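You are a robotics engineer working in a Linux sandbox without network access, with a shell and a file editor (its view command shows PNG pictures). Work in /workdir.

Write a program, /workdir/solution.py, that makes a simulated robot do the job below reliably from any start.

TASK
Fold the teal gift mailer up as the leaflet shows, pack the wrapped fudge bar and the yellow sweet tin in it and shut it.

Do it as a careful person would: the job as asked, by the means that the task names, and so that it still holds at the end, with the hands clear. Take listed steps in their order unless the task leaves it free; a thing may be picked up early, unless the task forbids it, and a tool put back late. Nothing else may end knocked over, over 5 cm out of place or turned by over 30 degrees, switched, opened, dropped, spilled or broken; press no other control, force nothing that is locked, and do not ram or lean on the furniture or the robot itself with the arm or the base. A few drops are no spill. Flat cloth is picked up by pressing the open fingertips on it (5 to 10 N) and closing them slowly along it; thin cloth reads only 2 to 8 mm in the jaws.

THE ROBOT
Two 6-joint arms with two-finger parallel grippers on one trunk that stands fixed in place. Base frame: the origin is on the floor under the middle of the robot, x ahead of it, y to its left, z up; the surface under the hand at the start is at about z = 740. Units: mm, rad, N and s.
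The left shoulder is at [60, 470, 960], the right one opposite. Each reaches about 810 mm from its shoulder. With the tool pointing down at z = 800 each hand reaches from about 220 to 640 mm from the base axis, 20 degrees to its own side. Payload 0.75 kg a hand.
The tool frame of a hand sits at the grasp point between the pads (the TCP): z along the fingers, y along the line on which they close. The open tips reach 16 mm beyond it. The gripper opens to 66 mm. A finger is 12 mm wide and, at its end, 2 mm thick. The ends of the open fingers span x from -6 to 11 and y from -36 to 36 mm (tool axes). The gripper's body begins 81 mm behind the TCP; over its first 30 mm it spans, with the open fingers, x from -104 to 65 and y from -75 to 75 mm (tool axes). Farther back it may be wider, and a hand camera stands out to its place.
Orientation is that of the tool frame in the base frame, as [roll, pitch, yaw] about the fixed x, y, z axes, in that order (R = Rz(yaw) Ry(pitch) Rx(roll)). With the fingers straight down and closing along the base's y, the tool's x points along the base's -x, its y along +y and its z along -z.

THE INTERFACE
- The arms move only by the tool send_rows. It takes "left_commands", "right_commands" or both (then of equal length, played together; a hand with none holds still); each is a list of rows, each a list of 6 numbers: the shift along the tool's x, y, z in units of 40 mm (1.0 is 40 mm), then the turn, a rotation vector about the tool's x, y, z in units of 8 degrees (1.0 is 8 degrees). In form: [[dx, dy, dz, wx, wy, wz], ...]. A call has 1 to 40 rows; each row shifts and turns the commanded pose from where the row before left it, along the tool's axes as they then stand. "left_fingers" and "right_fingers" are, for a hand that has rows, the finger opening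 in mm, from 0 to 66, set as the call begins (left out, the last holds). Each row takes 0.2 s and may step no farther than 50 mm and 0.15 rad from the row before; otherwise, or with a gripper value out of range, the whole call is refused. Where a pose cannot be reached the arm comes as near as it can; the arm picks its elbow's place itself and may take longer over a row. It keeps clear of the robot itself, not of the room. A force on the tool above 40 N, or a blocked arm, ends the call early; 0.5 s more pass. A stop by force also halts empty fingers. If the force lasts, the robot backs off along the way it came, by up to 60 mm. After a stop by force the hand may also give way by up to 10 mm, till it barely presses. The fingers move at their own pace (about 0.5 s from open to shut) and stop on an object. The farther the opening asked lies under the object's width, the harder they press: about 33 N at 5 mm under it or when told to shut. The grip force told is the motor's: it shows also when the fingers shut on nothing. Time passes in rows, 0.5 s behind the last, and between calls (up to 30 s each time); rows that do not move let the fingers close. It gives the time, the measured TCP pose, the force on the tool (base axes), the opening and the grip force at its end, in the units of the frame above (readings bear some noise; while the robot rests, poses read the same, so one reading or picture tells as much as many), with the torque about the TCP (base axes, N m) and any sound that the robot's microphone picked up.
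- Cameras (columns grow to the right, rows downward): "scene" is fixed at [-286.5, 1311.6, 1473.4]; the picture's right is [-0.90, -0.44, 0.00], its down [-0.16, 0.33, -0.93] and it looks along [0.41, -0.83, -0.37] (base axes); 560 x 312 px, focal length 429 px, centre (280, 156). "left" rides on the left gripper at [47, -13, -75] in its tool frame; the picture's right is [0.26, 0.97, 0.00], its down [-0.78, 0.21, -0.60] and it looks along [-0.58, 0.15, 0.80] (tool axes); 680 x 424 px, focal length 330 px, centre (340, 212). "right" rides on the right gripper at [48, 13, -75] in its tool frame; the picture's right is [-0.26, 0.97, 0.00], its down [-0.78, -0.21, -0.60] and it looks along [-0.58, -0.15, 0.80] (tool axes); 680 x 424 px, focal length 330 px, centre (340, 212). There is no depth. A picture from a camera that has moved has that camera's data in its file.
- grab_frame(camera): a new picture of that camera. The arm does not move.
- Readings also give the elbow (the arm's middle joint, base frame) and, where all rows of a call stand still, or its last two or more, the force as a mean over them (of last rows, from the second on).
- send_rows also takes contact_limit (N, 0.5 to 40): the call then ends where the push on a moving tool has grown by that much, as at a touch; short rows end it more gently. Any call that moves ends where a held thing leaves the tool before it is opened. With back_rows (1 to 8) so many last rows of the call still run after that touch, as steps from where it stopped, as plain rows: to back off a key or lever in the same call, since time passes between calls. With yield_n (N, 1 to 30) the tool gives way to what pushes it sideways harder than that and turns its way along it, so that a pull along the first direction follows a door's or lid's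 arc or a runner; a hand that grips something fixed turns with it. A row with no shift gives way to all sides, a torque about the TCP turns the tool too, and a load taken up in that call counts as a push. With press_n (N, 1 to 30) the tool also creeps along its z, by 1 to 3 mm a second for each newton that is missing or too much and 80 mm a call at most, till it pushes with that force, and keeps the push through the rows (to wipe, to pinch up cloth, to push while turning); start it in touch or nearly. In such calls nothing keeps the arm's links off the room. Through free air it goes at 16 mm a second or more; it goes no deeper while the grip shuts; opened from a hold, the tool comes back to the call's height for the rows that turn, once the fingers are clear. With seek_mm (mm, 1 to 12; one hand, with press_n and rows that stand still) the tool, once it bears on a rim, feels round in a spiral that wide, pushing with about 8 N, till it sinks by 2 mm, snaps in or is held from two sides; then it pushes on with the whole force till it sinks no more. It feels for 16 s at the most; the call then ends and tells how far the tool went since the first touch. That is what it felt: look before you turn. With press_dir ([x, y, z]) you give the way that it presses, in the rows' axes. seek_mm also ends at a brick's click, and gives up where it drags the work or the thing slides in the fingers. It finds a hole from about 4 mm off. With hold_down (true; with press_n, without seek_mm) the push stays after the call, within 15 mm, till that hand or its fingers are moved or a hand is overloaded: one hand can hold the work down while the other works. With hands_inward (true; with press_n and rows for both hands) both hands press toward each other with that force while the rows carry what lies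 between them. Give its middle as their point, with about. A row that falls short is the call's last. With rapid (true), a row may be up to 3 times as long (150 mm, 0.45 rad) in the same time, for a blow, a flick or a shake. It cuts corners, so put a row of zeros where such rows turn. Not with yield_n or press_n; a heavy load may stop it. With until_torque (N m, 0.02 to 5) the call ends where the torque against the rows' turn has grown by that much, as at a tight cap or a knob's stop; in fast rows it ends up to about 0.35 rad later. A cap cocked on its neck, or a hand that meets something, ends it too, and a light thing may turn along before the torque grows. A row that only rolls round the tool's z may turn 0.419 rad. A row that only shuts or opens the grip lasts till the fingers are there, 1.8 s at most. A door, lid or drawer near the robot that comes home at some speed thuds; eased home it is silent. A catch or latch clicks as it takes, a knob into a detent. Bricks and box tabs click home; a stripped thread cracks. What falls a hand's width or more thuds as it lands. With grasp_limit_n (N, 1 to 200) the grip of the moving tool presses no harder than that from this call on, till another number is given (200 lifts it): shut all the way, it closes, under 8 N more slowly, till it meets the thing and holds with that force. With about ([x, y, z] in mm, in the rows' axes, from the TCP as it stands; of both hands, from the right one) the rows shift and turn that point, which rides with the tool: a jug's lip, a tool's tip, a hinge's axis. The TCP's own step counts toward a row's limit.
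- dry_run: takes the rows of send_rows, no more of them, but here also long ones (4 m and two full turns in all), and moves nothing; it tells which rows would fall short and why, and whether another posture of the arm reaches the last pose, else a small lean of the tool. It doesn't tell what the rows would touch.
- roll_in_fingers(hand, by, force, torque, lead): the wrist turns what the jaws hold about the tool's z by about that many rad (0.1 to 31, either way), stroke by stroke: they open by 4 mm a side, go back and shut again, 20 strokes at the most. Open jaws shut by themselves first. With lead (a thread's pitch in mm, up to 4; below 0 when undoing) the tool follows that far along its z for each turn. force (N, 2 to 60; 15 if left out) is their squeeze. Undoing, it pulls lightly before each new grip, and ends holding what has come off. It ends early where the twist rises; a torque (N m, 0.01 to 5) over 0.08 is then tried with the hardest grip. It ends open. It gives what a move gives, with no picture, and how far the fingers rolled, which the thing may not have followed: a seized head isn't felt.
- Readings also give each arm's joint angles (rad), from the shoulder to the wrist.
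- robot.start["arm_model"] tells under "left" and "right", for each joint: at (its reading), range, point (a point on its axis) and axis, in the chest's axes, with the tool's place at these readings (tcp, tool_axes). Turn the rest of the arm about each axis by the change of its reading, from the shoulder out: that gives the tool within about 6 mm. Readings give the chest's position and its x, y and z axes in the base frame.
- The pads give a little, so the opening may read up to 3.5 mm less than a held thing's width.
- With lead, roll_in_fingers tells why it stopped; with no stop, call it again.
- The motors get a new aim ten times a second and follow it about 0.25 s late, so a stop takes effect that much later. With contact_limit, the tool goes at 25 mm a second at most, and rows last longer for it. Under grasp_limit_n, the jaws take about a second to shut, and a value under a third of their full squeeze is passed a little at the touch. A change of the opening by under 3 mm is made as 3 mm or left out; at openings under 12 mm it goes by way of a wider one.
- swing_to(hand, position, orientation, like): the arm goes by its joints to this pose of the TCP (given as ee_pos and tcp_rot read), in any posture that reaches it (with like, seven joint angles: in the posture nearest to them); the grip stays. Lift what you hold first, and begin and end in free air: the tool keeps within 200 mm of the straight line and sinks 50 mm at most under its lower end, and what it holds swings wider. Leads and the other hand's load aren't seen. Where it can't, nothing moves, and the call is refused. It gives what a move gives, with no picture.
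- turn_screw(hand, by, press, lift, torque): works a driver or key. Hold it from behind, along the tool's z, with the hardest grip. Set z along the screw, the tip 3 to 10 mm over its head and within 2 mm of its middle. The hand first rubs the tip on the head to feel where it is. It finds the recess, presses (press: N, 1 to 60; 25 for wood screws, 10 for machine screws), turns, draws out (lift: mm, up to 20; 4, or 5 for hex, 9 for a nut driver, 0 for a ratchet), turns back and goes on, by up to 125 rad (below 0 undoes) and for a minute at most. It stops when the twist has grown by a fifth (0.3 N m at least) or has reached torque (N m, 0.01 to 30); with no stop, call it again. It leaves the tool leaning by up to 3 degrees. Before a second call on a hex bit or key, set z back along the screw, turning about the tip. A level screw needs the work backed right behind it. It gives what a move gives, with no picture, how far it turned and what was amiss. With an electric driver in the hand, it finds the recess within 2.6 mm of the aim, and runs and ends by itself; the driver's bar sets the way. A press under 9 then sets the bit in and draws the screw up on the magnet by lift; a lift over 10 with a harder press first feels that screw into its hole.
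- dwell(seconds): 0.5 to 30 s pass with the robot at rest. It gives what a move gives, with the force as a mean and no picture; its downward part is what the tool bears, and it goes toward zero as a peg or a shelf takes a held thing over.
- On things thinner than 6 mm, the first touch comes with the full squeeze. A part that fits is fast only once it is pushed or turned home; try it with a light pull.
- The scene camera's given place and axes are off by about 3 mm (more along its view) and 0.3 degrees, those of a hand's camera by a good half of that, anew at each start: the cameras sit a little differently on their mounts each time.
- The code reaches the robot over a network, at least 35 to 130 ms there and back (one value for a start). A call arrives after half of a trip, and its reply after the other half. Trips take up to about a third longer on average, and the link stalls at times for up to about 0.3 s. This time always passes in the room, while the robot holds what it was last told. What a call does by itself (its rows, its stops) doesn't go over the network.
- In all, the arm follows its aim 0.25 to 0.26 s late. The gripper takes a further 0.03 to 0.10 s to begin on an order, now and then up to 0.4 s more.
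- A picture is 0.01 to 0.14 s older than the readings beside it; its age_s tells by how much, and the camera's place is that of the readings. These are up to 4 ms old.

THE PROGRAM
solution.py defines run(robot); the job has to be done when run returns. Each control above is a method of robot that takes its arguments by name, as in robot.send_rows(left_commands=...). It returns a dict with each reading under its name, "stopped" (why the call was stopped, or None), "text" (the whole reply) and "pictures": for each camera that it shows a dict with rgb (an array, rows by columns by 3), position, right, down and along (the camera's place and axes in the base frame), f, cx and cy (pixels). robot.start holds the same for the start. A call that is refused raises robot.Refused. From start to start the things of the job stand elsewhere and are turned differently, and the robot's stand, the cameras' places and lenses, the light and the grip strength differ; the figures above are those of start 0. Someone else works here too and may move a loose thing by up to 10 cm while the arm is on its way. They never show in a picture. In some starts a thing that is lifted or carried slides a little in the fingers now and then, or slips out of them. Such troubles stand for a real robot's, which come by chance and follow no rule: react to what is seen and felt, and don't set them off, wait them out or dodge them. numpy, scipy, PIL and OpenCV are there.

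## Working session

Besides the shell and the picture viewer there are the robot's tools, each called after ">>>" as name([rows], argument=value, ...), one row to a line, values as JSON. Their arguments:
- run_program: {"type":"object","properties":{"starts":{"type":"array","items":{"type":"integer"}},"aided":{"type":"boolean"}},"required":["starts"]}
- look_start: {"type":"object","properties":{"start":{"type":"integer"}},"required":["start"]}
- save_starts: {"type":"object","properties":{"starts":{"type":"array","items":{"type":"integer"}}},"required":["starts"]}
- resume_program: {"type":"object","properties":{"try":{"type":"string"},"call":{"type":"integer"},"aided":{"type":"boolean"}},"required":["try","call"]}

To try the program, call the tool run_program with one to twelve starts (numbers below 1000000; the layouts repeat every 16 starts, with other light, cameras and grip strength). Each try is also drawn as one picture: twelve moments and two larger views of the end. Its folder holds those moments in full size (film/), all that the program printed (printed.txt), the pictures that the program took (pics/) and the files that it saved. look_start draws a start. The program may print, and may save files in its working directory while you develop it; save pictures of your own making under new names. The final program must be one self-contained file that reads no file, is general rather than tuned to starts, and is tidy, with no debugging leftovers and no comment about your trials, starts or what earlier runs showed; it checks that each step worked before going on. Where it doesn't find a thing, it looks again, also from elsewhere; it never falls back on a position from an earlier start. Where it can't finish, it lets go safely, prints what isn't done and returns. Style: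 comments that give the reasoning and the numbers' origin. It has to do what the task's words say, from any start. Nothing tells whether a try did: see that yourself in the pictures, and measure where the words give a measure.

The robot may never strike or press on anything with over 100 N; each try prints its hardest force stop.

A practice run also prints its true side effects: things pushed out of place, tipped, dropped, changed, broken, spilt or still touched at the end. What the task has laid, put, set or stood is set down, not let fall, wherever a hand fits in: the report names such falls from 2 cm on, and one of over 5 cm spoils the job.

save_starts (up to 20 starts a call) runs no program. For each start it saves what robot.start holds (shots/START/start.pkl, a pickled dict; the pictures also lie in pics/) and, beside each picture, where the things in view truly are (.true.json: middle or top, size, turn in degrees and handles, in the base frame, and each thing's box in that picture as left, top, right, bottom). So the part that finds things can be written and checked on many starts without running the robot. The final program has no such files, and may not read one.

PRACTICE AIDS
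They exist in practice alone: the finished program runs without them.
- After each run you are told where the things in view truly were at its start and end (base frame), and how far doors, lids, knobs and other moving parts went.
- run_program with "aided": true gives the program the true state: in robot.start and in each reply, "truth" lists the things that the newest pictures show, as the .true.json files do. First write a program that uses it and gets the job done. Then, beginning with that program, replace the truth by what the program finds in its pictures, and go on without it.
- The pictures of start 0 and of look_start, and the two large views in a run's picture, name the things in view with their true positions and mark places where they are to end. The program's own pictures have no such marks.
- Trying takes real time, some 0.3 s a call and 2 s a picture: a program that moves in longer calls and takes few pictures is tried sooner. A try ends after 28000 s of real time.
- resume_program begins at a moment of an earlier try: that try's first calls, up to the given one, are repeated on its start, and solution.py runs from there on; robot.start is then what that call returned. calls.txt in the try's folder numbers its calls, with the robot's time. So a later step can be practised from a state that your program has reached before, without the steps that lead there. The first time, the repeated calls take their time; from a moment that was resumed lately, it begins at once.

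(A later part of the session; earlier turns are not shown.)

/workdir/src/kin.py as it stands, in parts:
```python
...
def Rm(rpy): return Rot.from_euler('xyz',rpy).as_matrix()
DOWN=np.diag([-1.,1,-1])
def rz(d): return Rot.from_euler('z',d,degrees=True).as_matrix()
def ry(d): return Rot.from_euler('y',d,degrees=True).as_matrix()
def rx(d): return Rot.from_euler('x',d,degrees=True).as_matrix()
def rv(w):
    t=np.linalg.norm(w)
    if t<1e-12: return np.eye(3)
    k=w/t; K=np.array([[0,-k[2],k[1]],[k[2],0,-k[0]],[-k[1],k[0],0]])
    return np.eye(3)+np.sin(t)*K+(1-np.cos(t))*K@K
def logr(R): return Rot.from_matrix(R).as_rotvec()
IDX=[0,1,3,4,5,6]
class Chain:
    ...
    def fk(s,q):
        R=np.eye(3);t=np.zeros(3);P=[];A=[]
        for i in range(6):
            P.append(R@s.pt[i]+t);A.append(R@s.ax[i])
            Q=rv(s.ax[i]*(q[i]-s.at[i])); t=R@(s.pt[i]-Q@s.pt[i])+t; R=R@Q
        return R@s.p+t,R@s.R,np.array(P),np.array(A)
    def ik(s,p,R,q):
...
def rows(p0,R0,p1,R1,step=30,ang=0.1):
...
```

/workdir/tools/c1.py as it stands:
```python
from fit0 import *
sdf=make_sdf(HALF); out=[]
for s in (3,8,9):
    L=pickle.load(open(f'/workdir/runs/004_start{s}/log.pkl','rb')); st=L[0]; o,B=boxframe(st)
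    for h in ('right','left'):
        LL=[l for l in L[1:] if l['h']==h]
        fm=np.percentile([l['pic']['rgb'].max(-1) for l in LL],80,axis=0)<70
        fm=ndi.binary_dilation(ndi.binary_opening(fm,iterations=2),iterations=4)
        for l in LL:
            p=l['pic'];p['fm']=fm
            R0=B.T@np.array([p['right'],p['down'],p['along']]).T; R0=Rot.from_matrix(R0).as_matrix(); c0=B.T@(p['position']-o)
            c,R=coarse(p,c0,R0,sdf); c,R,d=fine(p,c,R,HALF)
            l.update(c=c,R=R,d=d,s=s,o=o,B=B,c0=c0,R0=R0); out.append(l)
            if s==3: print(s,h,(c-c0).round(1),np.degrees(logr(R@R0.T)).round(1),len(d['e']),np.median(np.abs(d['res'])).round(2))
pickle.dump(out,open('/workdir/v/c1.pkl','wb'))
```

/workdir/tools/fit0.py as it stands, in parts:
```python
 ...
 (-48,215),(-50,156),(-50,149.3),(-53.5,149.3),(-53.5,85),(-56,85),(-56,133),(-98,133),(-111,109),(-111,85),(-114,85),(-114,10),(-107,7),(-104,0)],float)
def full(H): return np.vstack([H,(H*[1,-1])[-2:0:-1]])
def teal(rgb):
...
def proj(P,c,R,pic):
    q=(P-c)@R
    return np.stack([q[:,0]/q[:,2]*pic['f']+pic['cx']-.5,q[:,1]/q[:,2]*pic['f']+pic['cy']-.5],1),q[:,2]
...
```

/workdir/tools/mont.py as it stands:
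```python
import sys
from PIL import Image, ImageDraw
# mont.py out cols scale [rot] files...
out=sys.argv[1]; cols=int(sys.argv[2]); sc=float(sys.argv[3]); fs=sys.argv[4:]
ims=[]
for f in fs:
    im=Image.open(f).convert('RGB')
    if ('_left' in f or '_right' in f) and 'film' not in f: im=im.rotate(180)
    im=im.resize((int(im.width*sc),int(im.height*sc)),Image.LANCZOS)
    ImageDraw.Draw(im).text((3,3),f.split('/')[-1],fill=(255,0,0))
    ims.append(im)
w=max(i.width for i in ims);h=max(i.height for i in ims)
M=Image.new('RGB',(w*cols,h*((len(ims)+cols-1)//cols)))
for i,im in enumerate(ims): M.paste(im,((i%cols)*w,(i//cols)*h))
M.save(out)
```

View /workdir/v/a.png

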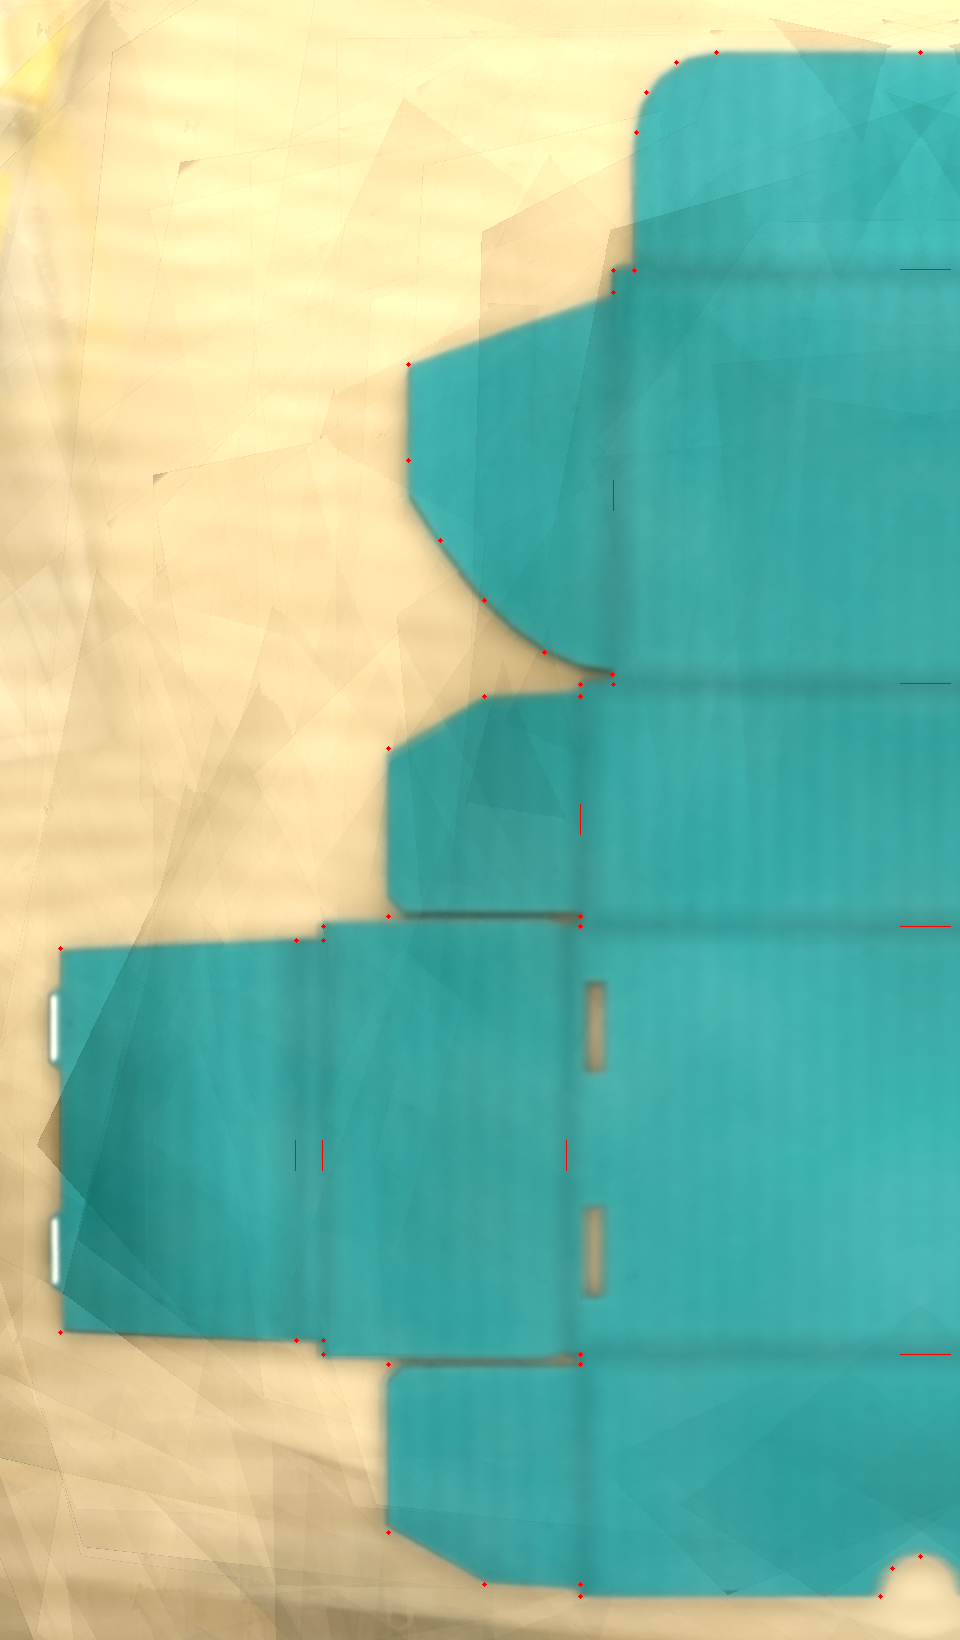

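```bash
cd /workdir/tools; python3 - <<'E'
import re
s=open('fit0.py').read()
a=s.index('HALF=');b=s.index('def full')
s=s[:a]+'''HALF=np.array([(272,0),(272,50),(270.3,58),(265.6,65.1),(258.4,69.8),(250,71.5),(218.5,71.5),(218.5,76.7),(211.5,76.7),(194,128),(161.5,128),(150,120.5),(140,113),(130,103),(122,91),(118,80),(117.5,76.7),(114.2,76.7),(114.2,85),(112,85),(111,109),(97.5,133),(60,133),(56.5,129),(56.5,85),(54.3,85),(54.3,149.3),(50.3,149.3),(50.3,156),(48,215),
 (-48,215),(-50.3,156),(-50.3,149.3),(-54.3,149.3),(-54.3,85),(-56.5,85),(-56.5,129),(-60,133),(-97.5,133),(-111,109),(-112,85),(-114.2,85),(-114.2,10),(-107,7),(-104,0)],float)
'''+s[b:]
open('fit0.py','w').write(s)
E
python3 c1.py >/dev/null; cat > c3.py <<'E'
from fit0 import *
out=pickle.load(open('/workdir/v/c1.pkl','rb'))
# radial residual and per-segment residual
rr=[];seg={}
for l in out:
    d=l['d'];p=l['pic'];r=(d['e']-[p['cx'],p['cy']]);rn=np.linalg.norm(r,axis=1)
    cs=(r/rn[:,None]*d['n']).sum(1)
    rr+=list(zip(rn,cs,d['res']))
    z=proj(d['P3'],l['c'],l['R'],p)[1]
    for i,x in zip(d['I'][:,0],d['res']*z/330): seg.setdefault(int(i),[]).append(x)
rr=np.array(rr)
for a in range(0,400,50):
    m=(rr[:,0]>a)&(rr[:,0]<a+50)&(np.abs(rr[:,2])<2); print(a,m.sum(),((rr[m,1]*rr[m,2]).sum()/(rr[m,1]**2).sum()).round(2),end=' | ')
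print();print({k:round(float(np.median(v)),1) for k,v in sorted(seg.items()) if k<45})
CAM={'left':([47,-13,-75.],np.array([[0.26,0.97,0],[-0.78,0.21,-0.6],[-0.58,0.15,0.8]]).T),'right':([48,13,-75.],np.array([[-0.26,0.97,0],[-0.78,-0.21,-0.6],[-0.58,-0.15,0.8]]).T)}
np.set_printoptions(suppress=True,linewidth=200)
for s in (3,8,9):
  st=pickle.load(open(f'/workdir/shots/{s}/start.pkl','rb'))
  for h in ('right','left'):
    ch=Chain(st,h); LL=[l for l in out if l['s']==s and l['h']==h and np.median(np.abs(l['d']['res']))<.6]
    l=LL[0]; Rt=Rm(l['r'][h+'_tcp_rot']); pc=Rt.T@(l['pic']['position']-l['r'][h+'_ee_pos']); Rc=Rt.T@l['B']@l['R0']
    Q=[np.array(l['r'][h+'_joint angles'])[IDX] for l in LL]
    fe=np.array([np.r_[ch.fk(q)[0]-l['r'][h+'_ee_pos'],np.degrees(logr(ch.fk(q)[1]@Rm(l['r'][h+'_tcp_rot']).T))] for q,l in zip(Q,LL)])
    G=[]
    for q in Q:
        p,R,P,A=ch.fk(q); ms=[(.8,(P[1]+P[2])/2),(.35,(P[2]+P[3])/2),(.4,(P[3]+P[4])/2),(.2,(P[4]+P[5])/2),(.7,p+R@[-8,0,-95])]
        G.append([sum(np.cross(c-P[j],[0,0,-9.81*m])@A[j]/1000 for m,c in ms[max(j-1,0):]) for j in range(6)])
    G=np.array(G)
    def res(x,mode):
        o=[]
        for q,g,l in zip(Q,G,LL):
            dq=x[:6]+(x[6:12]*g if mode>0 else 0)+(x[24:30]*np.tanh(g/.1) if mode>1 else 0)+(x[30:36]*(q-Q[0]) if mode>2 else 0)
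            p,R,_,_=ch.fk(q+np.radians(dq)); p0,R0,_,_=ch.fk(q)
            p=p-p0+l['r'][h+'_ee_pos']; R=R@R0.T@Rm(l['r'][h+'_tcp_rot'])
            c=p+R@(pc+x[12:15]); Rr=R@rv(np.radians(x[15:18]))@Rc
            B=rv(np.radians(x[21:24]))@l['B']
            o.append(np.r_[c-(l['o']+x[18:21]+B@l['c']),np.degrees(logr(Rr@(B@l['R']).T))*4])
        return np.r_[np.ravel(o),x[:6]/3,x[6:12]/3,x[12:15]/2,x[15:18]/.3,x[18:21]/.5,x[21:24]/[.01,.01,.3],x[24:36]/2]
    if s==3: print(pc.round(1),Rc.T.round(4).tolist(),'fk err',np.abs(fe).max(0).round(1),'G',G.min(0).round(1),G.max(0).round(1))
    for mode in (0,1,2,3):
        o=least_squares(res,np.zeros(36),args=(mode,),loss='soft_l1'); r=o.fun[:len(Q)*6].reshape(-1,6)
        print(s,h,mode,len(Q),'rms',(r.std(0)/[1,1,1,4,4,4]).round(2),'off',o.x[:6].round(1),'cmp',o.x[6:12].round(1),'cam',o.x[12:18].round(1),*(('bl',o.x[24:30].round(1)) if mode>1 else ()),*(('gain',o.x[30:].round(1)) if mode>2 else ()))
E
time python3 c3.py
```

```text
0 53 -0.14 | 50 3513 0.03 | 100 11904 -0.02 | 150 13441 -0.04 | 200 8321 -0.05 | 250 2451 0.01 | 300 1344 -0.02 | 350 203 -0.13 | 
{0: -0.1, 1: -0.3, 2: -0.4, 3: -0.3, 4: -0.2, 5: -0.2, 6: 0.3, 7: -0.2, 8: 0.1, 9: 0.0, 10: -0.1, 11: -0.2, 12: -0.4, 13: -0.8, 14: -0.6, 17: -1.4, 19: -0.1, 20: 0.3, 21: -0.4, 22: 0.4, 25: -0.6, 27: -0.4, 28: -0.1, 29: 0.0, 30: 0.1, 31: -0.1, 33: -0.4, 35: -0.7, 36: 0.1, 37: -0.2, 38: 0.4, 39: 0.0, 41: -0.0, 42: 0.5, 43: 0.9, 44: 1.2}
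[ 47.2  12.8 -74.8] [[-0.2552, 0.9669, -0.0012], [-0.776, -0.2055, -0.5963], [-0.5768, -0.1513, 0.8027]] fk err [0.7 0.8 0.6 0.1 0.1 0.1] G [ 0.   3.4  3.  -0.5 -0.4 -0. ] [0.  9.6 4.1 0.3 0.4 0. ]
3 right 0 26 rms [1.51 1.94 1.03 0.25 0.27 0.14] off [ 1.6  0.2  0.  -3.6 -0.8  2.1] cmp [ 0. -0. -0. -0.  0. -0.] cam [-2.6  0.4 -1.9  0.3  0.2  0. ]
3 right 1 26 rms [1.51 1.94 1.06 0.24 0.24 0.13] off [ 1.6 -0.  -0.1 -3.6 -0.8  2.1] cmp [ 0.   0.   0.   0.2 -0.2  0.5] cam [-2.6  0.4 -1.8  0.3  0.2  0. ]
3 right 2 26 rms [1.51 1.93 1.07 0.24 0.25 0.13] off [ 1.6 -0.  -0.1 -3.6 -0.8  2.1] cmp [ 0.   0.   0.   0.7 -0.1  0. ] cam [-2.6  0.4 -1.7  0.3  0.2  0. ] bl [ 0.  -0.  -0.  -0.1 -0.   0.1]
3 right 3 26 rms [1.41 1.89 0.89 0.25 0.25 0.13] off [ 1.7  0.3 -0.9 -3.6 -0.7  2.2] cmp [-0.  -0.1  0.4  0.8  0.6  0. ] cam [-2.7  0.3 -1.4  0.3  0.2  0. ] bl [ 0.   0.2 -0.4 -0.1 -0.   0. ] gain [-0.   1.   0.7  0.1  0.9 -0. ]
[ 46.7 -13.4 -76. ] [[0.2554, 0.9668, -0.0013], [-0.7761, 0.2042, -0.5966], [-0.5766, 0.1534, 0.8025]] fk err [0.9 0.7 1.  0.2 0.2 0.1] G [ 0.   7.7  3.8 -0.5  0.  -0. ] [ 0.  10.4  4.5  0.1  0.5  0. ]
3 left 0 26 rms [0.96 2.53 1.12 0.32 0.15 0.18] off [-0.5  0.7 -0.1  2.3 -2.1  1.9] cmp [ 0.  0.  0. -0. -0. -0.] cam [ 0.1 -1.8 -1.4 -0.1 -0.2  0. ]
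3 left 1 26 rms [0.94 2.59 0.98 0.31 0.15 0.18] off [-0.5  0.4 -0.7  2.3 -2.   1.9] cmp [-0.   0.   0.2 -0.3 -0.6  0.1] cam [ 0.2 -1.7 -1.4 -0.1 -0.2  0. ]
3 left 2 26 rms [0.94 2.58 0.96 0.31 0.16 0.18] off [-0.5  0.3 -0.5  2.3 -1.9  1.9] cmp [ 0.   0.   0.2 -0.6 -0.5  0. ] cam [ 0.2 -1.7 -1.4 -0.1 -0.2  0. ] bl [-0.   0.1 -0.2  0.1 -0.1  0.1]
3 left 3 26 rms [0.87 2.61 0.97 0.31 0.15 0.18] off [-0.5  0.2 -0.6  2.3 -2.1  1.9] cmp [-0.   0.   0.2 -0.6 -0.2  0. ] cam [ 0.  -1.8 -1.  -0.1 -0.2  0. ] bl [-0.   0.1 -0.2  0.1  0.   0.2] gain [ 0.1  0.   0.1 -0.   0.3 -0. ]
8 right 0 26 rms [1.41 2.16 0.91 0.28 0.23 0.08] off [-1.   0.  -0.1  1.4  1.7 -2.5] cmp [ 0.  0.  0. -0. -0. -0.] cam [-0.4  0.2 -0.7 -0.2 -0.2 -0. ]
8 right 1 26 rms [1.41 2.15 0.85 0.28 0.24 0.08] off [-1.   0.4  0.2  1.4  1.7 -2.5] cmp [ 0.  -0.  -0.1 -0.1  0.   0.1] cam [-0.4  0.2 -0.8 -0.2 -0.3 -0. ]
8 right 2 26 rms [1.42 2.15 0.85 0.27 0.24 0.08] off [-1.   0.3  0.2  1.4  1.7 -2.5] cmp [-0.  -0.  -0.1  0.1 -0.1  0. ] cam [-0.4  0.2 -0.8 -0.2 -0.3 -0. ] bl [ 0.   0.1  0.1 -0.1  0.   0. ]
8 right 3 26 rms [1.39 2.1  0.81 0.28 0.23 0.11] off [-1.   0.1  0.1  1.4  1.6 -2.4] cmp [ 0.   0.  -0.1  0.2  0.1  0.1] cam [-0.   0.2 -2.2 -0.2 -0.3 -0. ] bl [-0.   0.   0.  -0.   0.   0.1] gain [-0.4 -0.3  0.2  0.1  0.3 -0. ]
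8 left 0 26 rms [0.82 1.39 0.7  0.19 0.16 0.1 ] off [-1.1  0.1  0.2  3.1 -0.4 -0.4] cmp [ 0. -0. -0.  0.  0.  0.] cam [ 1.9 -0.6 -4.7  0.  -0.1  0. ]
8 left 1 26 rms [0.82 1.39 0.68 0.19 0.16 0.1 ] off [-1.1  0.1 -0.   3.1 -0.4 -0.5] cmp [-0.   0.   0.1 -0.2 -0.2  0.5] cam [ 2.  -0.6 -4.9  0.  -0.1  0. ]
8 left 2 26 rms [0.82 1.39 0.69 0.19 0.15 0.1 ] off [-1.1  0.  -0.   3.1 -0.4 -0.5] cmp [-0.   0.   0.1 -0.3 -0.   0. ] cam [ 2.  -0.6 -4.9  0.  -0.1  0. ] bl [ 0.   0.  -0.   0.  -0.1  0.2]
8 left 3 26 rms [0.76 1.42 0.66 0.18 0.15 0.09] off [-1.1 -0.5 -0.1  2.9 -0.2 -0.5] cmp [ 0.   0.1  0.  -1.1 -0.   0.1] cam [ 1.7 -0.5 -3.9  0.  -0.1  0. ] bl [-0.  -0.2 -0.   0.1 -0.1  0.4] gain [ 0.2 -0.1  0.3 -0.4  0.1  0.1]
9 right 0 26 rms [1.34 1.77 0.95 0.21 0.24 0.12] off [-0.7  0.   0.2  1.2  0.   2.8] cmp [-0.  0.  0. -0.  0. -0.] cam [-2.4  0.8  2.5  0.1  0.1 -0. ]
9 right 1 26 rms [1.31 1.77 0.91 0.22 0.23 0.12] off [-0.7 -0.3  0.6  1.2  0.   2.8] cmp [-0.   0.  -0.1 -0.1  0.2 -1.2] cam [-2.5  0.8  2.5  0.   0.1 -0. ]
9 right 2 26 rms [1.31 1.77 0.92 0.22 0.22 0.13] off [-0.7 -0.2  0.5  1.2  0.   2.8] cmp [ 0.   0.  -0.1  0.   0.3 -0.1] cam [-2.5  0.8  2.4  0.   0.1 -0. ] bl [ 0.  -0.1  0.2 -0.  -0.  -0.3]
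9 right 3 26 rms [1.33 1.77 0.89 0.23 0.21 0.11] off [-0.7 -0.1  0.4  1.2 -0.1  2.9] cmp [ 0.   0.  -0.1  0.2  0.8 -0.1] cam [-2.4  0.8  2.1  0.   0.1 -0. ] bl [-0.  -0.   0.2 -0.1 -0.  -0.5] gain [-0.1  0.1  0.1  0.1  0.4 -0.1]
9 left 0 26 rms [1.52 2.17 1.3  0.27 0.28 0.18] off [-0.5  0.1 -0.2  1.3  0.2  1.6] cmp [-0.  0.  0. -0.  0.  0.] cam [-0.2 -0.9 -4.1  0.2  0.1  0. ]
9 left 1 26 rms [1.53 2.15 1.27 0.26 0.28 0.21] off [-0.5  0.7 -0.8  1.3  0.3  1.6] cmp [ 0.  -0.   0.1 -0.2 -0.7 -0.8] cam [-0.2 -0.9 -4.5  0.1  0.1  0. ]
9 left 2 26 rms [1.54 2.14 1.26 0.26 0.28 0.2 ] off [-0.5  0.5 -0.5  1.4  0.3  1.6] cmp [-0.  -0.   0.1 -0.6 -0.9 -0.1] cam [-0.2 -0.9 -4.6  0.1  0.1  0. ] bl [-0.   0.2 -0.2  0.2  0.1 -0.4]
9 left 3 26 rms [1.48 2.08 1.24 0.26 0.26 0.24] off [-0.4  0.3 -0.2  1.8  0.   1.5] cmp [-0.  -0.   0.   0.9 -1.2 -0.2] cam [ 0.3 -0.9 -6.   0.1  0.   0. ] bl [ 0.   0.1 -0.1  0.1  0.  -0.9] gain [-0.4 -0.4 -0.1  0.9 -0.2  0. ]
real	1m58.986s
user	1m59.065s
sys	0m0.100s
```

```bash
cd /workdir; cat src/kin.py > solution.py; cat >> solution.py <<'E'
import pickle,time
def run(robot):
    r=robot.start; log=[r]
    ch={h:Chain(r,h) for h in ('left','right')}
    cmd={}
    def rec(h,tag):
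        log.append(dict(h=h,tag=tag,cmd=cmd[h],r={k:v for k,v in r.items() if k!='truth'}))
    def swing(h,p,R):
        nonlocal r
        r=robot.swing_to(hand=h,position=list(map(float,p)),orientation=list(Rot.from_matrix(R).as_euler('xyz'))); cmd[h]=(np.array(p,float),R); rec(h,'swing')
    def go(h,p,R,tag='go',step=30,**k):
        nonlocal r
        p=np.array(p,float)
        r=robot.send_rows(**{h+'_commands':rows(*cmd[h],p,R,step,.1)},**k); cmd[h]=(p,R); rec(h,tag)
        if r['stopped']: print(r['stopped'])
    def pic(c,tag):
        log.append(dict(tag=tag,c=c,pic=robot.grab_frame(camera=c)['pictures'][c],r={k:v for k,v in r.items() if k!='truth'}))
    swing('left',[350,200,950],DOWN); swing('right',[350,-200,950],DOWN)
    print(r['text'][-400:])
    rng=np.random.default_rng(0)
    for h,sg in (('left',1),('right',-1)):
        for i in range(14):
            p=np.array([rng.uniform(280,450),sg*rng.uniform(30,250),rng.uniform(830,950)]); R=rz(rng.uniform(-60,60))@ry(rng.uniform(-20,30))@rx(rng.uniform(-30,30))@DOWN
            go(h,p,R)
            go(h,p,R,'still')
            for j in range(2):
                p=p+rng.normal(0,15,3); R=R@rv(rng.normal(0,.06,3)); go(h,p,R,'slow',4)
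        go(h,[350,sg*200,950],DOWN)
    for h in ('left','right'):
        for o in (66,40,20,0):
            r=robot.send_rows(**{h+'_commands':[[0]*6]*4,h+'_fingers':o}); pic(h,'own')
    # stiffness against the table, on the blank's floor
    go('right',[379,-180,790],DOWN)
    for z in list(range(770,735,-3))+list(range(740,775,5)):
        go('right',[379,-180,z],DOWN,'press'); print(z,r['right_ee_pos'],r['right_ft_force'],r['right_tcp_rot'])
    go('right',[379,-180,900],DOWN)
    go('left',[330,60,1050],DOWN,left_fingers=66)
    Rh=rx(90)@DOWN
    go('right',[350,-60,850],Rh,right_fingers=66)
    go('left',[350,30,960],rz(-90)@ry(5)@DOWN); pic('left','other')
    go('left',[350,-40,1000],rz(-90)@ry(30)@DOWN); pic('left','other')
    go('right',[350,-60,850],ry(90)@Rh); pic('left','other')
    go('right',[350,-60,850],ry(90)@Rh,right_fingers=0);go('right',[350,-60,850],ry(90)@Rh); pic('left','other')
    go('right',[350,-60,850],Rh,right_fingers=0); pic('left','other')
    pic('scene','other')
    pickle.dump(log,open('log.pkl','wb'))
E
```

```text
(no output)
```

>>> run_program(starts=[3])

```text
start 3: the program ran to its end; ended at 269 s after 167 calls; force stops 1, the hardest at 40 N; side effects: none; picture: runs/005_start3/film.png
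truly, at the start (base frame, mm): teal gift mailer middle [379.0, -180.0, 741.0], turned -81.0 degrees; wrapped fudge bar middle [359.0, 131.0, 749.0], turned -33.0 degrees; teal gift mailer inside top [382.0, -179.0, 743.0], turned -81.0 degrees; yellow sweet tin middle [540.0, 78.0, 749.0], turned 23.0 degrees; teal gift mailer left inner wall middle [349.0, 4.0, 741.0], turned to 0.0 degrees (shut 90.0, open 0.0); teal gift mailer left wall top middle [354.0, -29.0, 741.0], turned to 0.0 degrees (shut 90.0, open 0.0); teal gift mailer front wall middle [296.0, -193.0, 741.0], turned to 0.0 degrees (shut 90.0, open 0.0); teal gift mailer back wall middle [462.0, -167.0, 741.0], turned to -0.0 degrees (shut 90.0, open 0.0); teal gift mailer left outer wall middle [360.0, -63.0, 741.0], turned to -0.0 degrees (shut 90.0, open 0.0); teal gift mailer left back ear middle [443.0, -60.0, 741.0], turned to 0.0 degrees (shut 90.0, open 0.0); teal gift mailer right outer wall middle [397.0, -298.0, 741.0], turned to -0.0 degrees (shut 90.0, open 0.0); teal gift mailer right front ear middle [314.0, -300.0, 741.0], turned to -0.0 degrees (shut 90.0, open 0.0); teal gift mailer right back ear middle [477.0, -274.0, 741.0], turned to 0.0 degrees (shut 90.0, open 0.0); teal gift mailer left front ear middle [280.0, -86.0, 741.0], turned to -0.0 degrees (shut 90.0, open 0.0); teal gift mailer right wall top middle [403.0, -331.0, 741.0], turned to 0.0 degrees (shut 90.0, open 0.0); teal gift mailer left lid wing middle [527.0, -56.0, 741.0], turned to 0.0 degrees (shut 90.0, open 0.0)
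truly, at the end (base frame, mm): teal gift mailer middle [380.0, -177.0, 742.0], turned -81.0 degrees; wrapped fudge bar middle [359.0, 131.0, 749.0], turned -33.0 degrees; teal gift mailer inside top [384.0, -177.0, 743.0], turned -81.0 degrees; yellow sweet tin middle [540.0, 78.0, 749.0], turned 23.0 degrees; teal gift mailer left outer wall middle [361.0, -60.0, 742.0], turned to 0.0 degrees (shut 90.0, open 0.0); teal gift mailer left wall top middle [356.0, -26.0, 742.0], turned to -0.0 degrees (shut 90.0, open 0.0); teal gift mailer left front ear middle [281.0, -83.0, 742.0], turned to 0.0 degrees (shut 90.0, open 0.0); teal gift mailer left inner wall middle [351.0, 7.0, 742.0], turned to -0.0 degrees (shut 90.0, open 0.0); teal gift mailer left back ear middle [445.0, -57.0, 742.0], turned to 0.0 degrees (shut 90.0, open 0.0); teal gift mailer front wall middle [298.0, -190.0, 742.0], turned to 0.1 degrees (shut 90.0, open 0.0); teal gift mailer back wall middle [463.0, -164.0, 742.0], turned to -0.0 degrees (shut 90.0, open 0.0); teal gift mailer left lid wing middle [529.0, -53.0, 742.0], turned to 0.0 degrees (shut 90.0, open 0.0); teal gift mailer lid middle [545.0, -151.0, 742.0], turned to 0.0 degrees (shut 90.0, open 0.0); teal gift mailer right front ear middle [316.0, -297.0, 742.0], turned to 0.0 degrees (shut 90.0, open 0.0); teal gift mailer right outer wall middle [399.0, -295.0, 742.0], turned to 0.0 degrees (shut 90.0, open 0.0); teal gift mailer right lid wing middle [561.0, -249.0, 742.0], turned to -0.0 degrees (shut 90.0, open 0.0)
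truly, parts that move: teal gift mailer left inner wall turns from 90 (shut) to 0 (open) degrees: 0 at the start, 0 to 0 on the way, -0 at the end; teal gift mailer left wall top turns from 90 (shut) to 0 (open) degrees: 0 at the start, 0 to 0 on the way, -0 at the end; teal gift mailer front wall turns from 90 (shut) to 0 (open) degrees: 0 at the start, 0 to 0.1 on the way, 0.1 at the end; teal gift mailer back wall turns from 90 (shut) to 0 (open) degrees: -0 at the start, -0 to -0 on the way, -0 at the end; teal gift mailer left outer wall turns from 90 (shut) to 0 (open) degrees: -0 at the start, -0 to -0 on the way, 0 at the end; teal gift mailer left back ear turns from 90 (shut) to 0 (open) degrees: 0 at the start, 0 to 0 on the way, 0 at the end; teal gift mailer right outer wall turns from 90 (shut) to 0 (open) degrees: -0 at the start, -0 to -0 on the way, 0 at the end; teal gift mailer right front ear turns from 90 (shut) to 0 (open) degrees: -0 at the start, -0 to -0 on the way, 0 at the end
9.1, 1242.0]
right_ee_pos: [351.6, -202.7, 939.3]
right_tcp_rot: [-3.122, -0.023, -3.141]
right_ft_force: [7.6, 5.1, 0.2]
right_torque: [-0.07, 0.04, 0.11]
right_opening: 66.0
right_grip_force: 0.0
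right_joint angles: [0.742, 0.204, 0.0, 1.716, 0.002, 1.251, 0.74]
right_elbow: [147.9, -388.9, 1242.0]
chest position: [0.1, -0.2, 960.0]
chest axes: [[1.0, 0.0, 0.0], [0.0, 1.0, 0.0], [0.0, 0.0, 1.0]]
770 [372.4, -183.3, 765.5] [-4.1, -2.7, 2.2] [-3.123, -0.015, 3.14]
767 [372.6, -183.5, 762.1] [-4.1, -3.2, 3.0] [-3.123, -0.017, 3.14]
764 [372.8, -183.3, 760.2] [-4.2, -1.7, 4.6] [-3.123, -0.015, 3.14]
761 [372.9, -183.3, 760.1] [-6.1, -4.4, 11.0] [-3.123, -0.015, 3.14]
758 [373.0, -183.3, 760.0] [-7.7, -6.9, 17.4] [-3.124, -0.016, 3.14]
755 [373.2, -183.2, 759.9] [-9.9, -8.2, 22.1] [-3.124, -0.016, 3.14]
752 [373.3, -183.2, 759.9] [-11.4, -10.3, 27.1] [-3.124, -0.016, -3.141]
749 [373.3, -183.0, 759.8] [-13.6, -10.5, 29.9] [-3.124, -0.014, -3.14]
stopped in row 1 (right hand): the force on the tool passed its limit at 40 N (the readings are from after the stop); the commanded pose is now the measured one
746 [374.5, -182.6, 760.5] [-2.2, -2.4, 1.4] [-3.128, -0.012, -3.14]
743 [375.2, -181.8, 760.4] [-1.9, -1.3, 3.5] [-3.131, -0.007, -3.14]
740 [375.3, -181.8, 760.2] [-3.2, -3.8, 7.5] [-3.131, -0.007, -3.14]
737 [375.4, -181.8, 760.2] [-5.3, -5.1, 14.1] [-3.131, -0.007, -3.14]
740 [375.4, -181.8, 760.2] [-5.2, -4.4, 10.1] [-3.131, -0.007, -3.14]
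745 [375.3, -181.8, 760.3] [-0.7, -0.9, 2.1] [-3.131, -0.007, -3.14]
750 [373.5, -183.7, 760.4] [0.7, 0.6, -2.5] [-3.122, -0.017, -3.14]
755 [372.9, -184.4, 762.3] [4.1, 3.1, -4.7] [-3.119, -0.021, -3.14]
760 [372.7, -184.5, 767.0] [3.0, 2.7, -5.2] [-3.119, -0.021, -3.14]
765 [372.3, -184.7, 772.3] [2.7, 2.2, -4.9] [-3.117, -0.023, -3.14]
770 [372.3, -184.8, 776.3] [2.4, 1.4, -5.1] [-3.117, -0.023, -3.14]
```

```bash
cd /workdir/tools; cat > f1.py <<'E'
from fit0 import *
np.set_printoptions(suppress=True,linewidth=200)
L=pickle.load(open('/workdir/runs/005_start3/log.pkl','rb'))
import matplotlib; matplotlib.use('Agg')
E
python3 -c "import matplotlib" 2>&1 | tail -1
cat > f1.py <<'E'
from fit0 import *
np.set_printoptions(suppress=True,linewidth=200)
L=pickle.load(open('/workdir/runs/005_start3/log.pkl','rb'))
for h in ('left','right'):
    ch=Chain(L[0],h); D=[];prev=None
    for l in L[1:]:
        if l.get('h')!=h: continue
        if l['tag']=='press': break
        r=l['r']; q=np.array(r[h+'_joint angles'])[IDX]
        qm=ch.ik(np.array(r[h+'_ee_pos']),Rm(r[h+'_tcp_rot']),q)[0]; qc=ch.ik(*l['cmd'],q)[0]
        qb=qc
        if prev is not None and l['tag']!='still':
            qb=ch.ik(l['cmd'][0]*.9+.1*prev[0],l['cmd'][1]@rv(.1*logr(l['cmd'][1].T@prev[1])),q)[0]
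            last=(qc-qb)*10
        if prev is not None: D.append((l['tag'],last,(qc-qm)*1000,qm))
        prev=l['cmd']
    for tag in ('go','still','slow'):
        for sg in (1,-1):
            o=[]
            for j in range(6):
                e=[d[2][j] for d in D if d[0]==tag and d[1][j]*sg>.03]
                o.append('%6.1f±%4.1f(%2d)'%(np.mean(e),np.std(e),len(e)))
            print(h,tag.ljust(5),'%2d'%sg,*o)
E
python3 f1.py; cd ..; python3 tools/mont.py v/a.png 3 .95 $(ls runs/005_start3/pics/*.png | tail -6)
```

```text
ModuleNotFoundError: No module named 'matplotlib'
left go     1   13.8±27.4( 8)   -0.0±12.2(10)  -11.8± 8.2( 8)    1.8± 6.6( 8)   15.6±13.5( 8)   17.5±12.3( 9)
left go    -1   -2.8± 1.3( 8)  -25.7± 4.8( 7)  -40.2±20.9( 9)  -22.2±36.8( 8)   12.9±10.7( 9)   -2.4± 5.8( 8)
left still  1    3.7± 1.9( 5)   -4.7± 4.1( 7)  -11.0± 8.2( 7)   -0.3± 7.1( 7)   10.3±10.0( 7)   14.3± 8.9( 7)
left still -1   -2.8± 1.4( 7)  -26.1± 4.0( 6)  -29.1±11.1( 7)   -6.6± 3.0( 6)   10.4± 8.4( 7)   -1.5± 6.9( 6)
left slow   1    4.5± 1.3( 3)   -2.6± 3.7(13)  -10.7± 8.6( 6)   -1.0± 5.4(11)   11.9± 8.9(13)   13.1± 6.8(11)
left slow  -1   -4.5± 2.4(10)  -26.0± 5.7( 4)  -29.4±10.8(13)   -6.7± 5.1( 8)   10.0± 8.4(11)   -4.1± 4.7( 8)
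right go     1    4.7± 1.2( 8)  -10.8± 5.5( 9)    2.5± 3.9( 9)   10.5± 5.6( 8)   -0.2± 6.8( 7)    3.8± 7.1( 6)
right go    -1   -4.8± 2.5( 5)  -29.3± 8.0( 4)  -16.1± 9.3( 6)   -3.4± 2.8( 7)   -7.0± 4.1( 9)   -9.0± 6.1( 8)
right still  1    4.3± 1.1( 7)  -13.5± 4.6( 8)    0.1± 3.2( 8)    8.3± 4.9( 8)   -2.3± 5.4( 7)    1.8± 6.5( 5)
right still -1   -4.4± 2.5( 5)  -26.4± 7.8( 3)  -10.8± 7.7( 5)   -1.0± 3.7( 6)   -4.5± 2.9( 7)   -7.0± 3.8( 8)
right slow   1    6.1± 1.3( 5)   -9.1± 1.3( 8)    0.2± 3.2(12)    5.1± 4.0(13)   -2.4± 1.2( 5)    3.2± 2.3( 8)
right slow  -1   -6.2± 0.8(12)  -35.5± 5.3(10)  -13.2± 2.7( 8)   -1.0± 2.5( 4)   -6.2± 4.0(11)   -6.7± 2.6(12)
```

View /workdir/v/a.png

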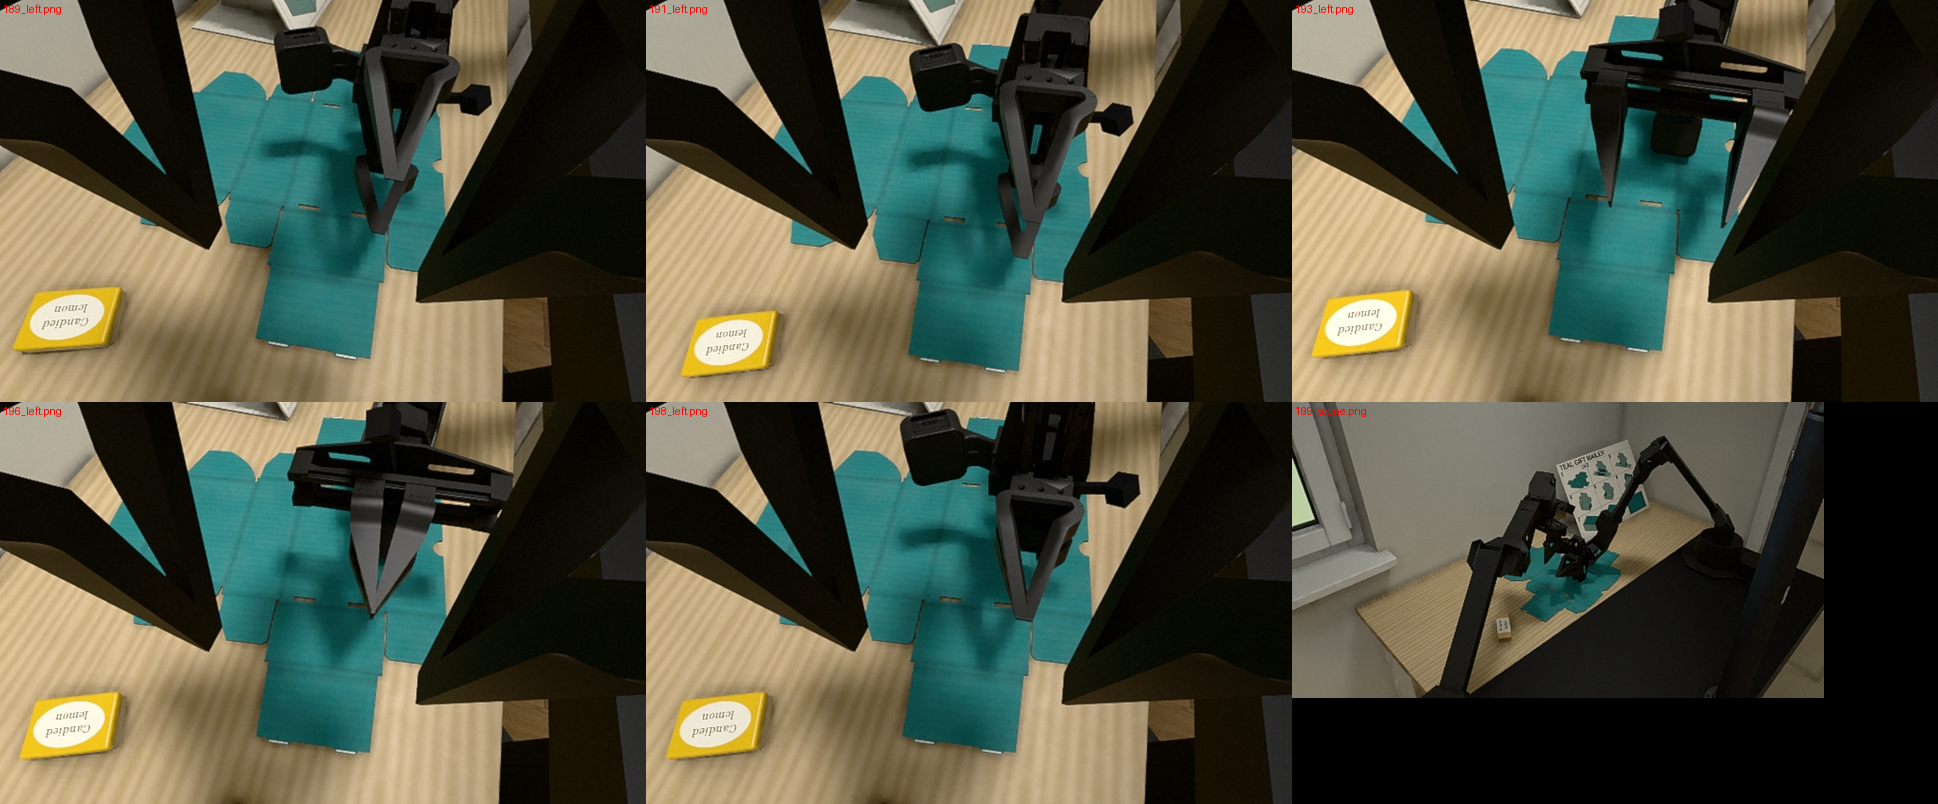

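```bash
cd /workdir/tools; cat > f2.py <<'E'
from fit0 import *
np.set_printoptions(suppress=True,linewidth=200)
L=pickle.load(open('/workdir/runs/005_start3/log.pkl','rb'))
def grav(ch,q):
    p,R,P,A=ch.fk(q); ms=[(.8,(P[1]+P[2])/2),(.35,(P[2]+P[3])/2),(.4,(P[3]+P[4])/2),(.2,(P[4]+P[5])/2),(.7,p+R@[-8,0,-95])]
    return np.array([sum(np.cross(c-P[j],[0,0,-9.81*m])@A[j]/1000 for m,c in ms[max(j-1,0):]) for j in range(6)])
for h in ('left','right'):
    ch=Chain(L[0],h); D=[];prev=None
    for l in L[1:]:
        if l.get('h')!=h: continue
        if l['tag']=='press': break
        r=l['r']; q=np.array(r[h+'_joint angles'])[IDX]
        qm=ch.ik(np.array(r[h+'_ee_pos']),Rm(r[h+'_tcp_rot']),q)[0]; qc=ch.ik(*l['cmd'],q)[0]
        if l['tag']=='swing': print(h,'swing',r[h+'_ee_pos'],r[h+'_tcp_rot'],((qc-qm)*1000).round())
        if prev is not None and l['tag']=='slow':
            p,R,P,A=ch.fk(qc); J=np.vstack([np.cross(A,p-P).T,A.T])
            M=np.linalg.inv(J)@np.block([[np.eye(3),np.cross(np.eye(3),p-[350,0,950]).T],[np.zeros((3,3)),np.eye(3)]])
            D.append((qm-prev,(qc-qm)*1000,grav(ch,qm),M))
        prev=qm
    def res(x):
        o=[]
        for dq,e,g,M in D:
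            s=np.sign(dq); m=np.abs(dq)>.004
            o.append(((e+1000*M@(x[:6]*[1,1,1,.001,.001,.001])-s*(x[6:12]+x[12:18]*np.abs(g))-x[18:24]*g)*m))
        return np.r_[np.ravel(o),x[:6]/20,x[12:24]/10]
    o=least_squares(res,np.zeros(24),loss='soft_l1');x=o.x
    print(h,'G',x[:6].round(1),'fr',x[6:12].round(1),'fr*g',x[12:18].round(2),'sag',x[18:].round(2),'rms',o.fun[:len(D)*6].reshape(-1,6).std(0).round(1))
O=[l for l in L if l.get('tag')=='own' and l['c']=='right']
print([l['r']['right_opening'] for l in O])
im=np.vstack([np.hstack([np.clip((O[i+j]['pic']['rgb']/255.)**.5*255,0,255).astype('u1') for j in (0,1)]) for i in (0,2)])
cv2.imwrite('/workdir/v/a.png',im[...,::-1])
E
python3 f2.py
```

```text
left swing [348.6, 199.7, 939.4] [3.122, -0.021, -3.138] [ -3. -27.  -0.  -0.  -2.  -6.]
left G [-0.  -1.  -1.4 -7.7  0.  -1. ] fr [  4.3 -11.   -4.3   1.5   3.1   8.2] fr*g [-0.    3.09  3.61  6.03 -1.88 -1.82] sag [-0.   -1.63 -4.6  -1.09  1.07  3.21] rms [1.8 2.8 9.7 4.3 9.1 5.4]
right swing [351.6, -202.7, 939.3] [-3.122, -0.023, -3.141] [  8. -28.   2.  -1.  -4.   9.]
right G [-0.2 -0.  -2.2 -4.2  5.  -0.6] fr [ 5.9  3.2 -8.8  3.6  2.   4.4] fr*g [ 0.    1.2   4.36 -1.03 -2.83  0.69] sag [ -0.    -2.36  -2.12 -16.27  -7.49  -2.67] rms [1.  1.4 3.3 2.3 3.2 3.2]
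[66.0, 40.0, 20.0, 0.0]
```

View /workdir/v/a.png

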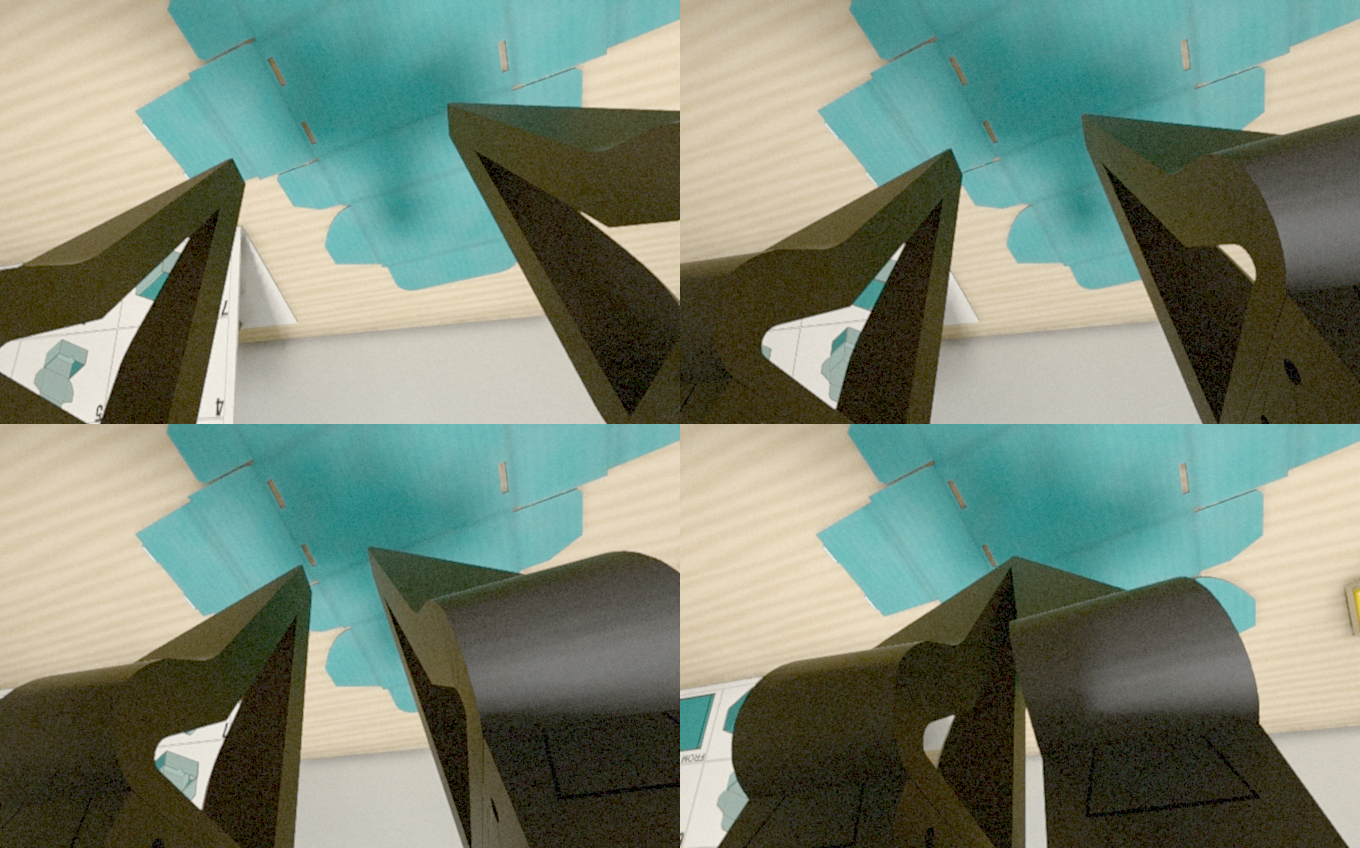

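```bash
cd /workdir/tools; cat > f3.py <<'E'
from fit0 import *
np.set_printoptions(suppress=True,linewidth=200)
L=pickle.load(open('/workdir/runs/005_start3/log.pkl','rb'))
pc=np.array([47.2,12.8,-74.8]);Rc=np.array([[-0.2552, 0.9669, -0.0012], [-0.776, -0.2055, -0.5963], [-0.5768, -0.1513, 0.8027]]).T
pic=dict(f=330.3,cx=340,cy=212)
def tri(obs):
    f=lambda x:np.ravel([proj(np.array([[x[0],sg*(x[1]+o/2),x[2]]]),pc,Rc,pic)[0][0]-uv for sg,o,uv in obs])
    o=least_squares(f,[0,0,0.]);print(o.x.round(1),np.abs(o.fun).max().round(1))
tri([(-1,66,(233,159)),(1,66,(448,103)),(-1,20,(303,142)),(1,20,(369,123)),(1,0,(334,133)),(1,40,(403,114)),(-1,40,(271,149))])
tri([(-1,66,(245,183)),(1,66,(449,133)),(-1,20,(312,169)),(-1,40,(282,174)),(1,40,(405,144))])
tri([(-1,66,(219,209)),(1,66,(476,151)),(-1,40,(263,198)),(1,40,(423,163))])
# other-hand views, rectified on tool planes
O=[l for l in L if l.get('tag')=='other' and l['c']=='left']
st=L[0]; off={'left':[-0.5,0.7,-0.1,2.3,-2.1,1.9],'right':[1.6,0.2,0.,-3.6,-0.8,2.1]}
def true(l,h):
    ch=Chain(st,h);r=l['r'];q=np.array(r[h+'_joint angles'])[IDX]
    return ch.fk(q+np.radians(off[h]))[:2]
ims=[]
for i,ax,val in ((3,1,6),(4,0,8),(2,1,6),(1,0,-36)):
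    l=O[i];pl,Rl=true(l,'left');pr,Rr=true(l,'right')
    c=pl+Rl@[46.8,-15.2,-77.4];R=Rl@np.array([[0.2554, 0.9668, -0.0013], [-0.7761, 0.2042, -0.5966], [-0.5766, 0.1534, 0.8025]]).T
    k=3;Z,U=np.meshgrid(np.arange(-130,30,1/k),np.arange(-80,80,1/k),indexing='ij')
    P=np.zeros(Z.shape+(3,));P[...,2]=Z;P[...,ax]=U;P[...,1-ax]=val if i!=1 else 36
    if i==4: P[...,1]=4
    print(Rr.T@(c-pr))
    uv,_=proj(P.reshape(-1,3)@Rr.T+pr,c,R,l['pic'])
    im=cv2.remap(l['pic']['rgb'],uv[:,0].reshape(Z.shape).astype('f4'),uv[:,1].reshape(Z.shape).astype('f4'),cv2.INTER_CUBIC)
    im=np.clip((im/255.)**.6*255,0,255).astype('u1')
    for z in range(-120,30,20):
        for u in range(-80,80,20): cv2.circle(im,((u+80)*k,(z+130)*k),2 if u or z else 4,(255,0,0),-1)
    ims.append(im)
cv2.imwrite('/workdir/v/a.png',np.hstack(ims)[...,::-1])
ch=Chain(st,'left')
for l in L[1:]:
    if l.get('h')=='left' and l['tag']=='still':
        r=l['r']; print((np.array(r['left_ee_pos'])-l['cmd'][0]).round(0),np.degrees(logr(Rm(r['left_tcp_rot'])@l['cmd'][1].T)).round(1),end=';')
E
python3 f3.py
```

```text
[ 6.8  1.5 23.8] 4.9
[-3.8  1.8 25.3] 4.2
[-0.8  4.4  6.5] 3.4
[177.04817656  11.97621776  85.47591002]
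[-10.00548708 177.37332061  84.68475127]
[176.45936736  13.93096242  85.05179654]
[-10.72354566 180.27101338  86.62339288]
[-3.  5. -9.] [1.1 0.8 0.6];[ -3.   3. -15.] [ 1.5  1.  -0.6];[ -2.   1. -11.] [ 1.1  1.2 -0.4];[-2.  6. -9.] [ 1.1  0.8 -0.5];[-2. -1. -3.] [-0.1  0.2  0.1];[-5.  2. -8.] [ 0.6  1.1 -0.6];[ -0.   3. -11.] [1.3 1.3 0.2];[ -4.   4. -11.] [ 0.8  1.2 -0.4];[ -7.   2. -14.] [ 0.4  1.2 -0.7];[ -4.   3. -13.] [0.6 1.  0.3];[ -9.   5. -11.] [ 0.3  1.1 -0.9];[ -8.   2. -13.] [0.3 1.2 0.1];[ -4.   2. -18.] [ 0.8  1.8 -0.2];[-4.  6. -8.] [ 0.1  0.8 -0.5];
```

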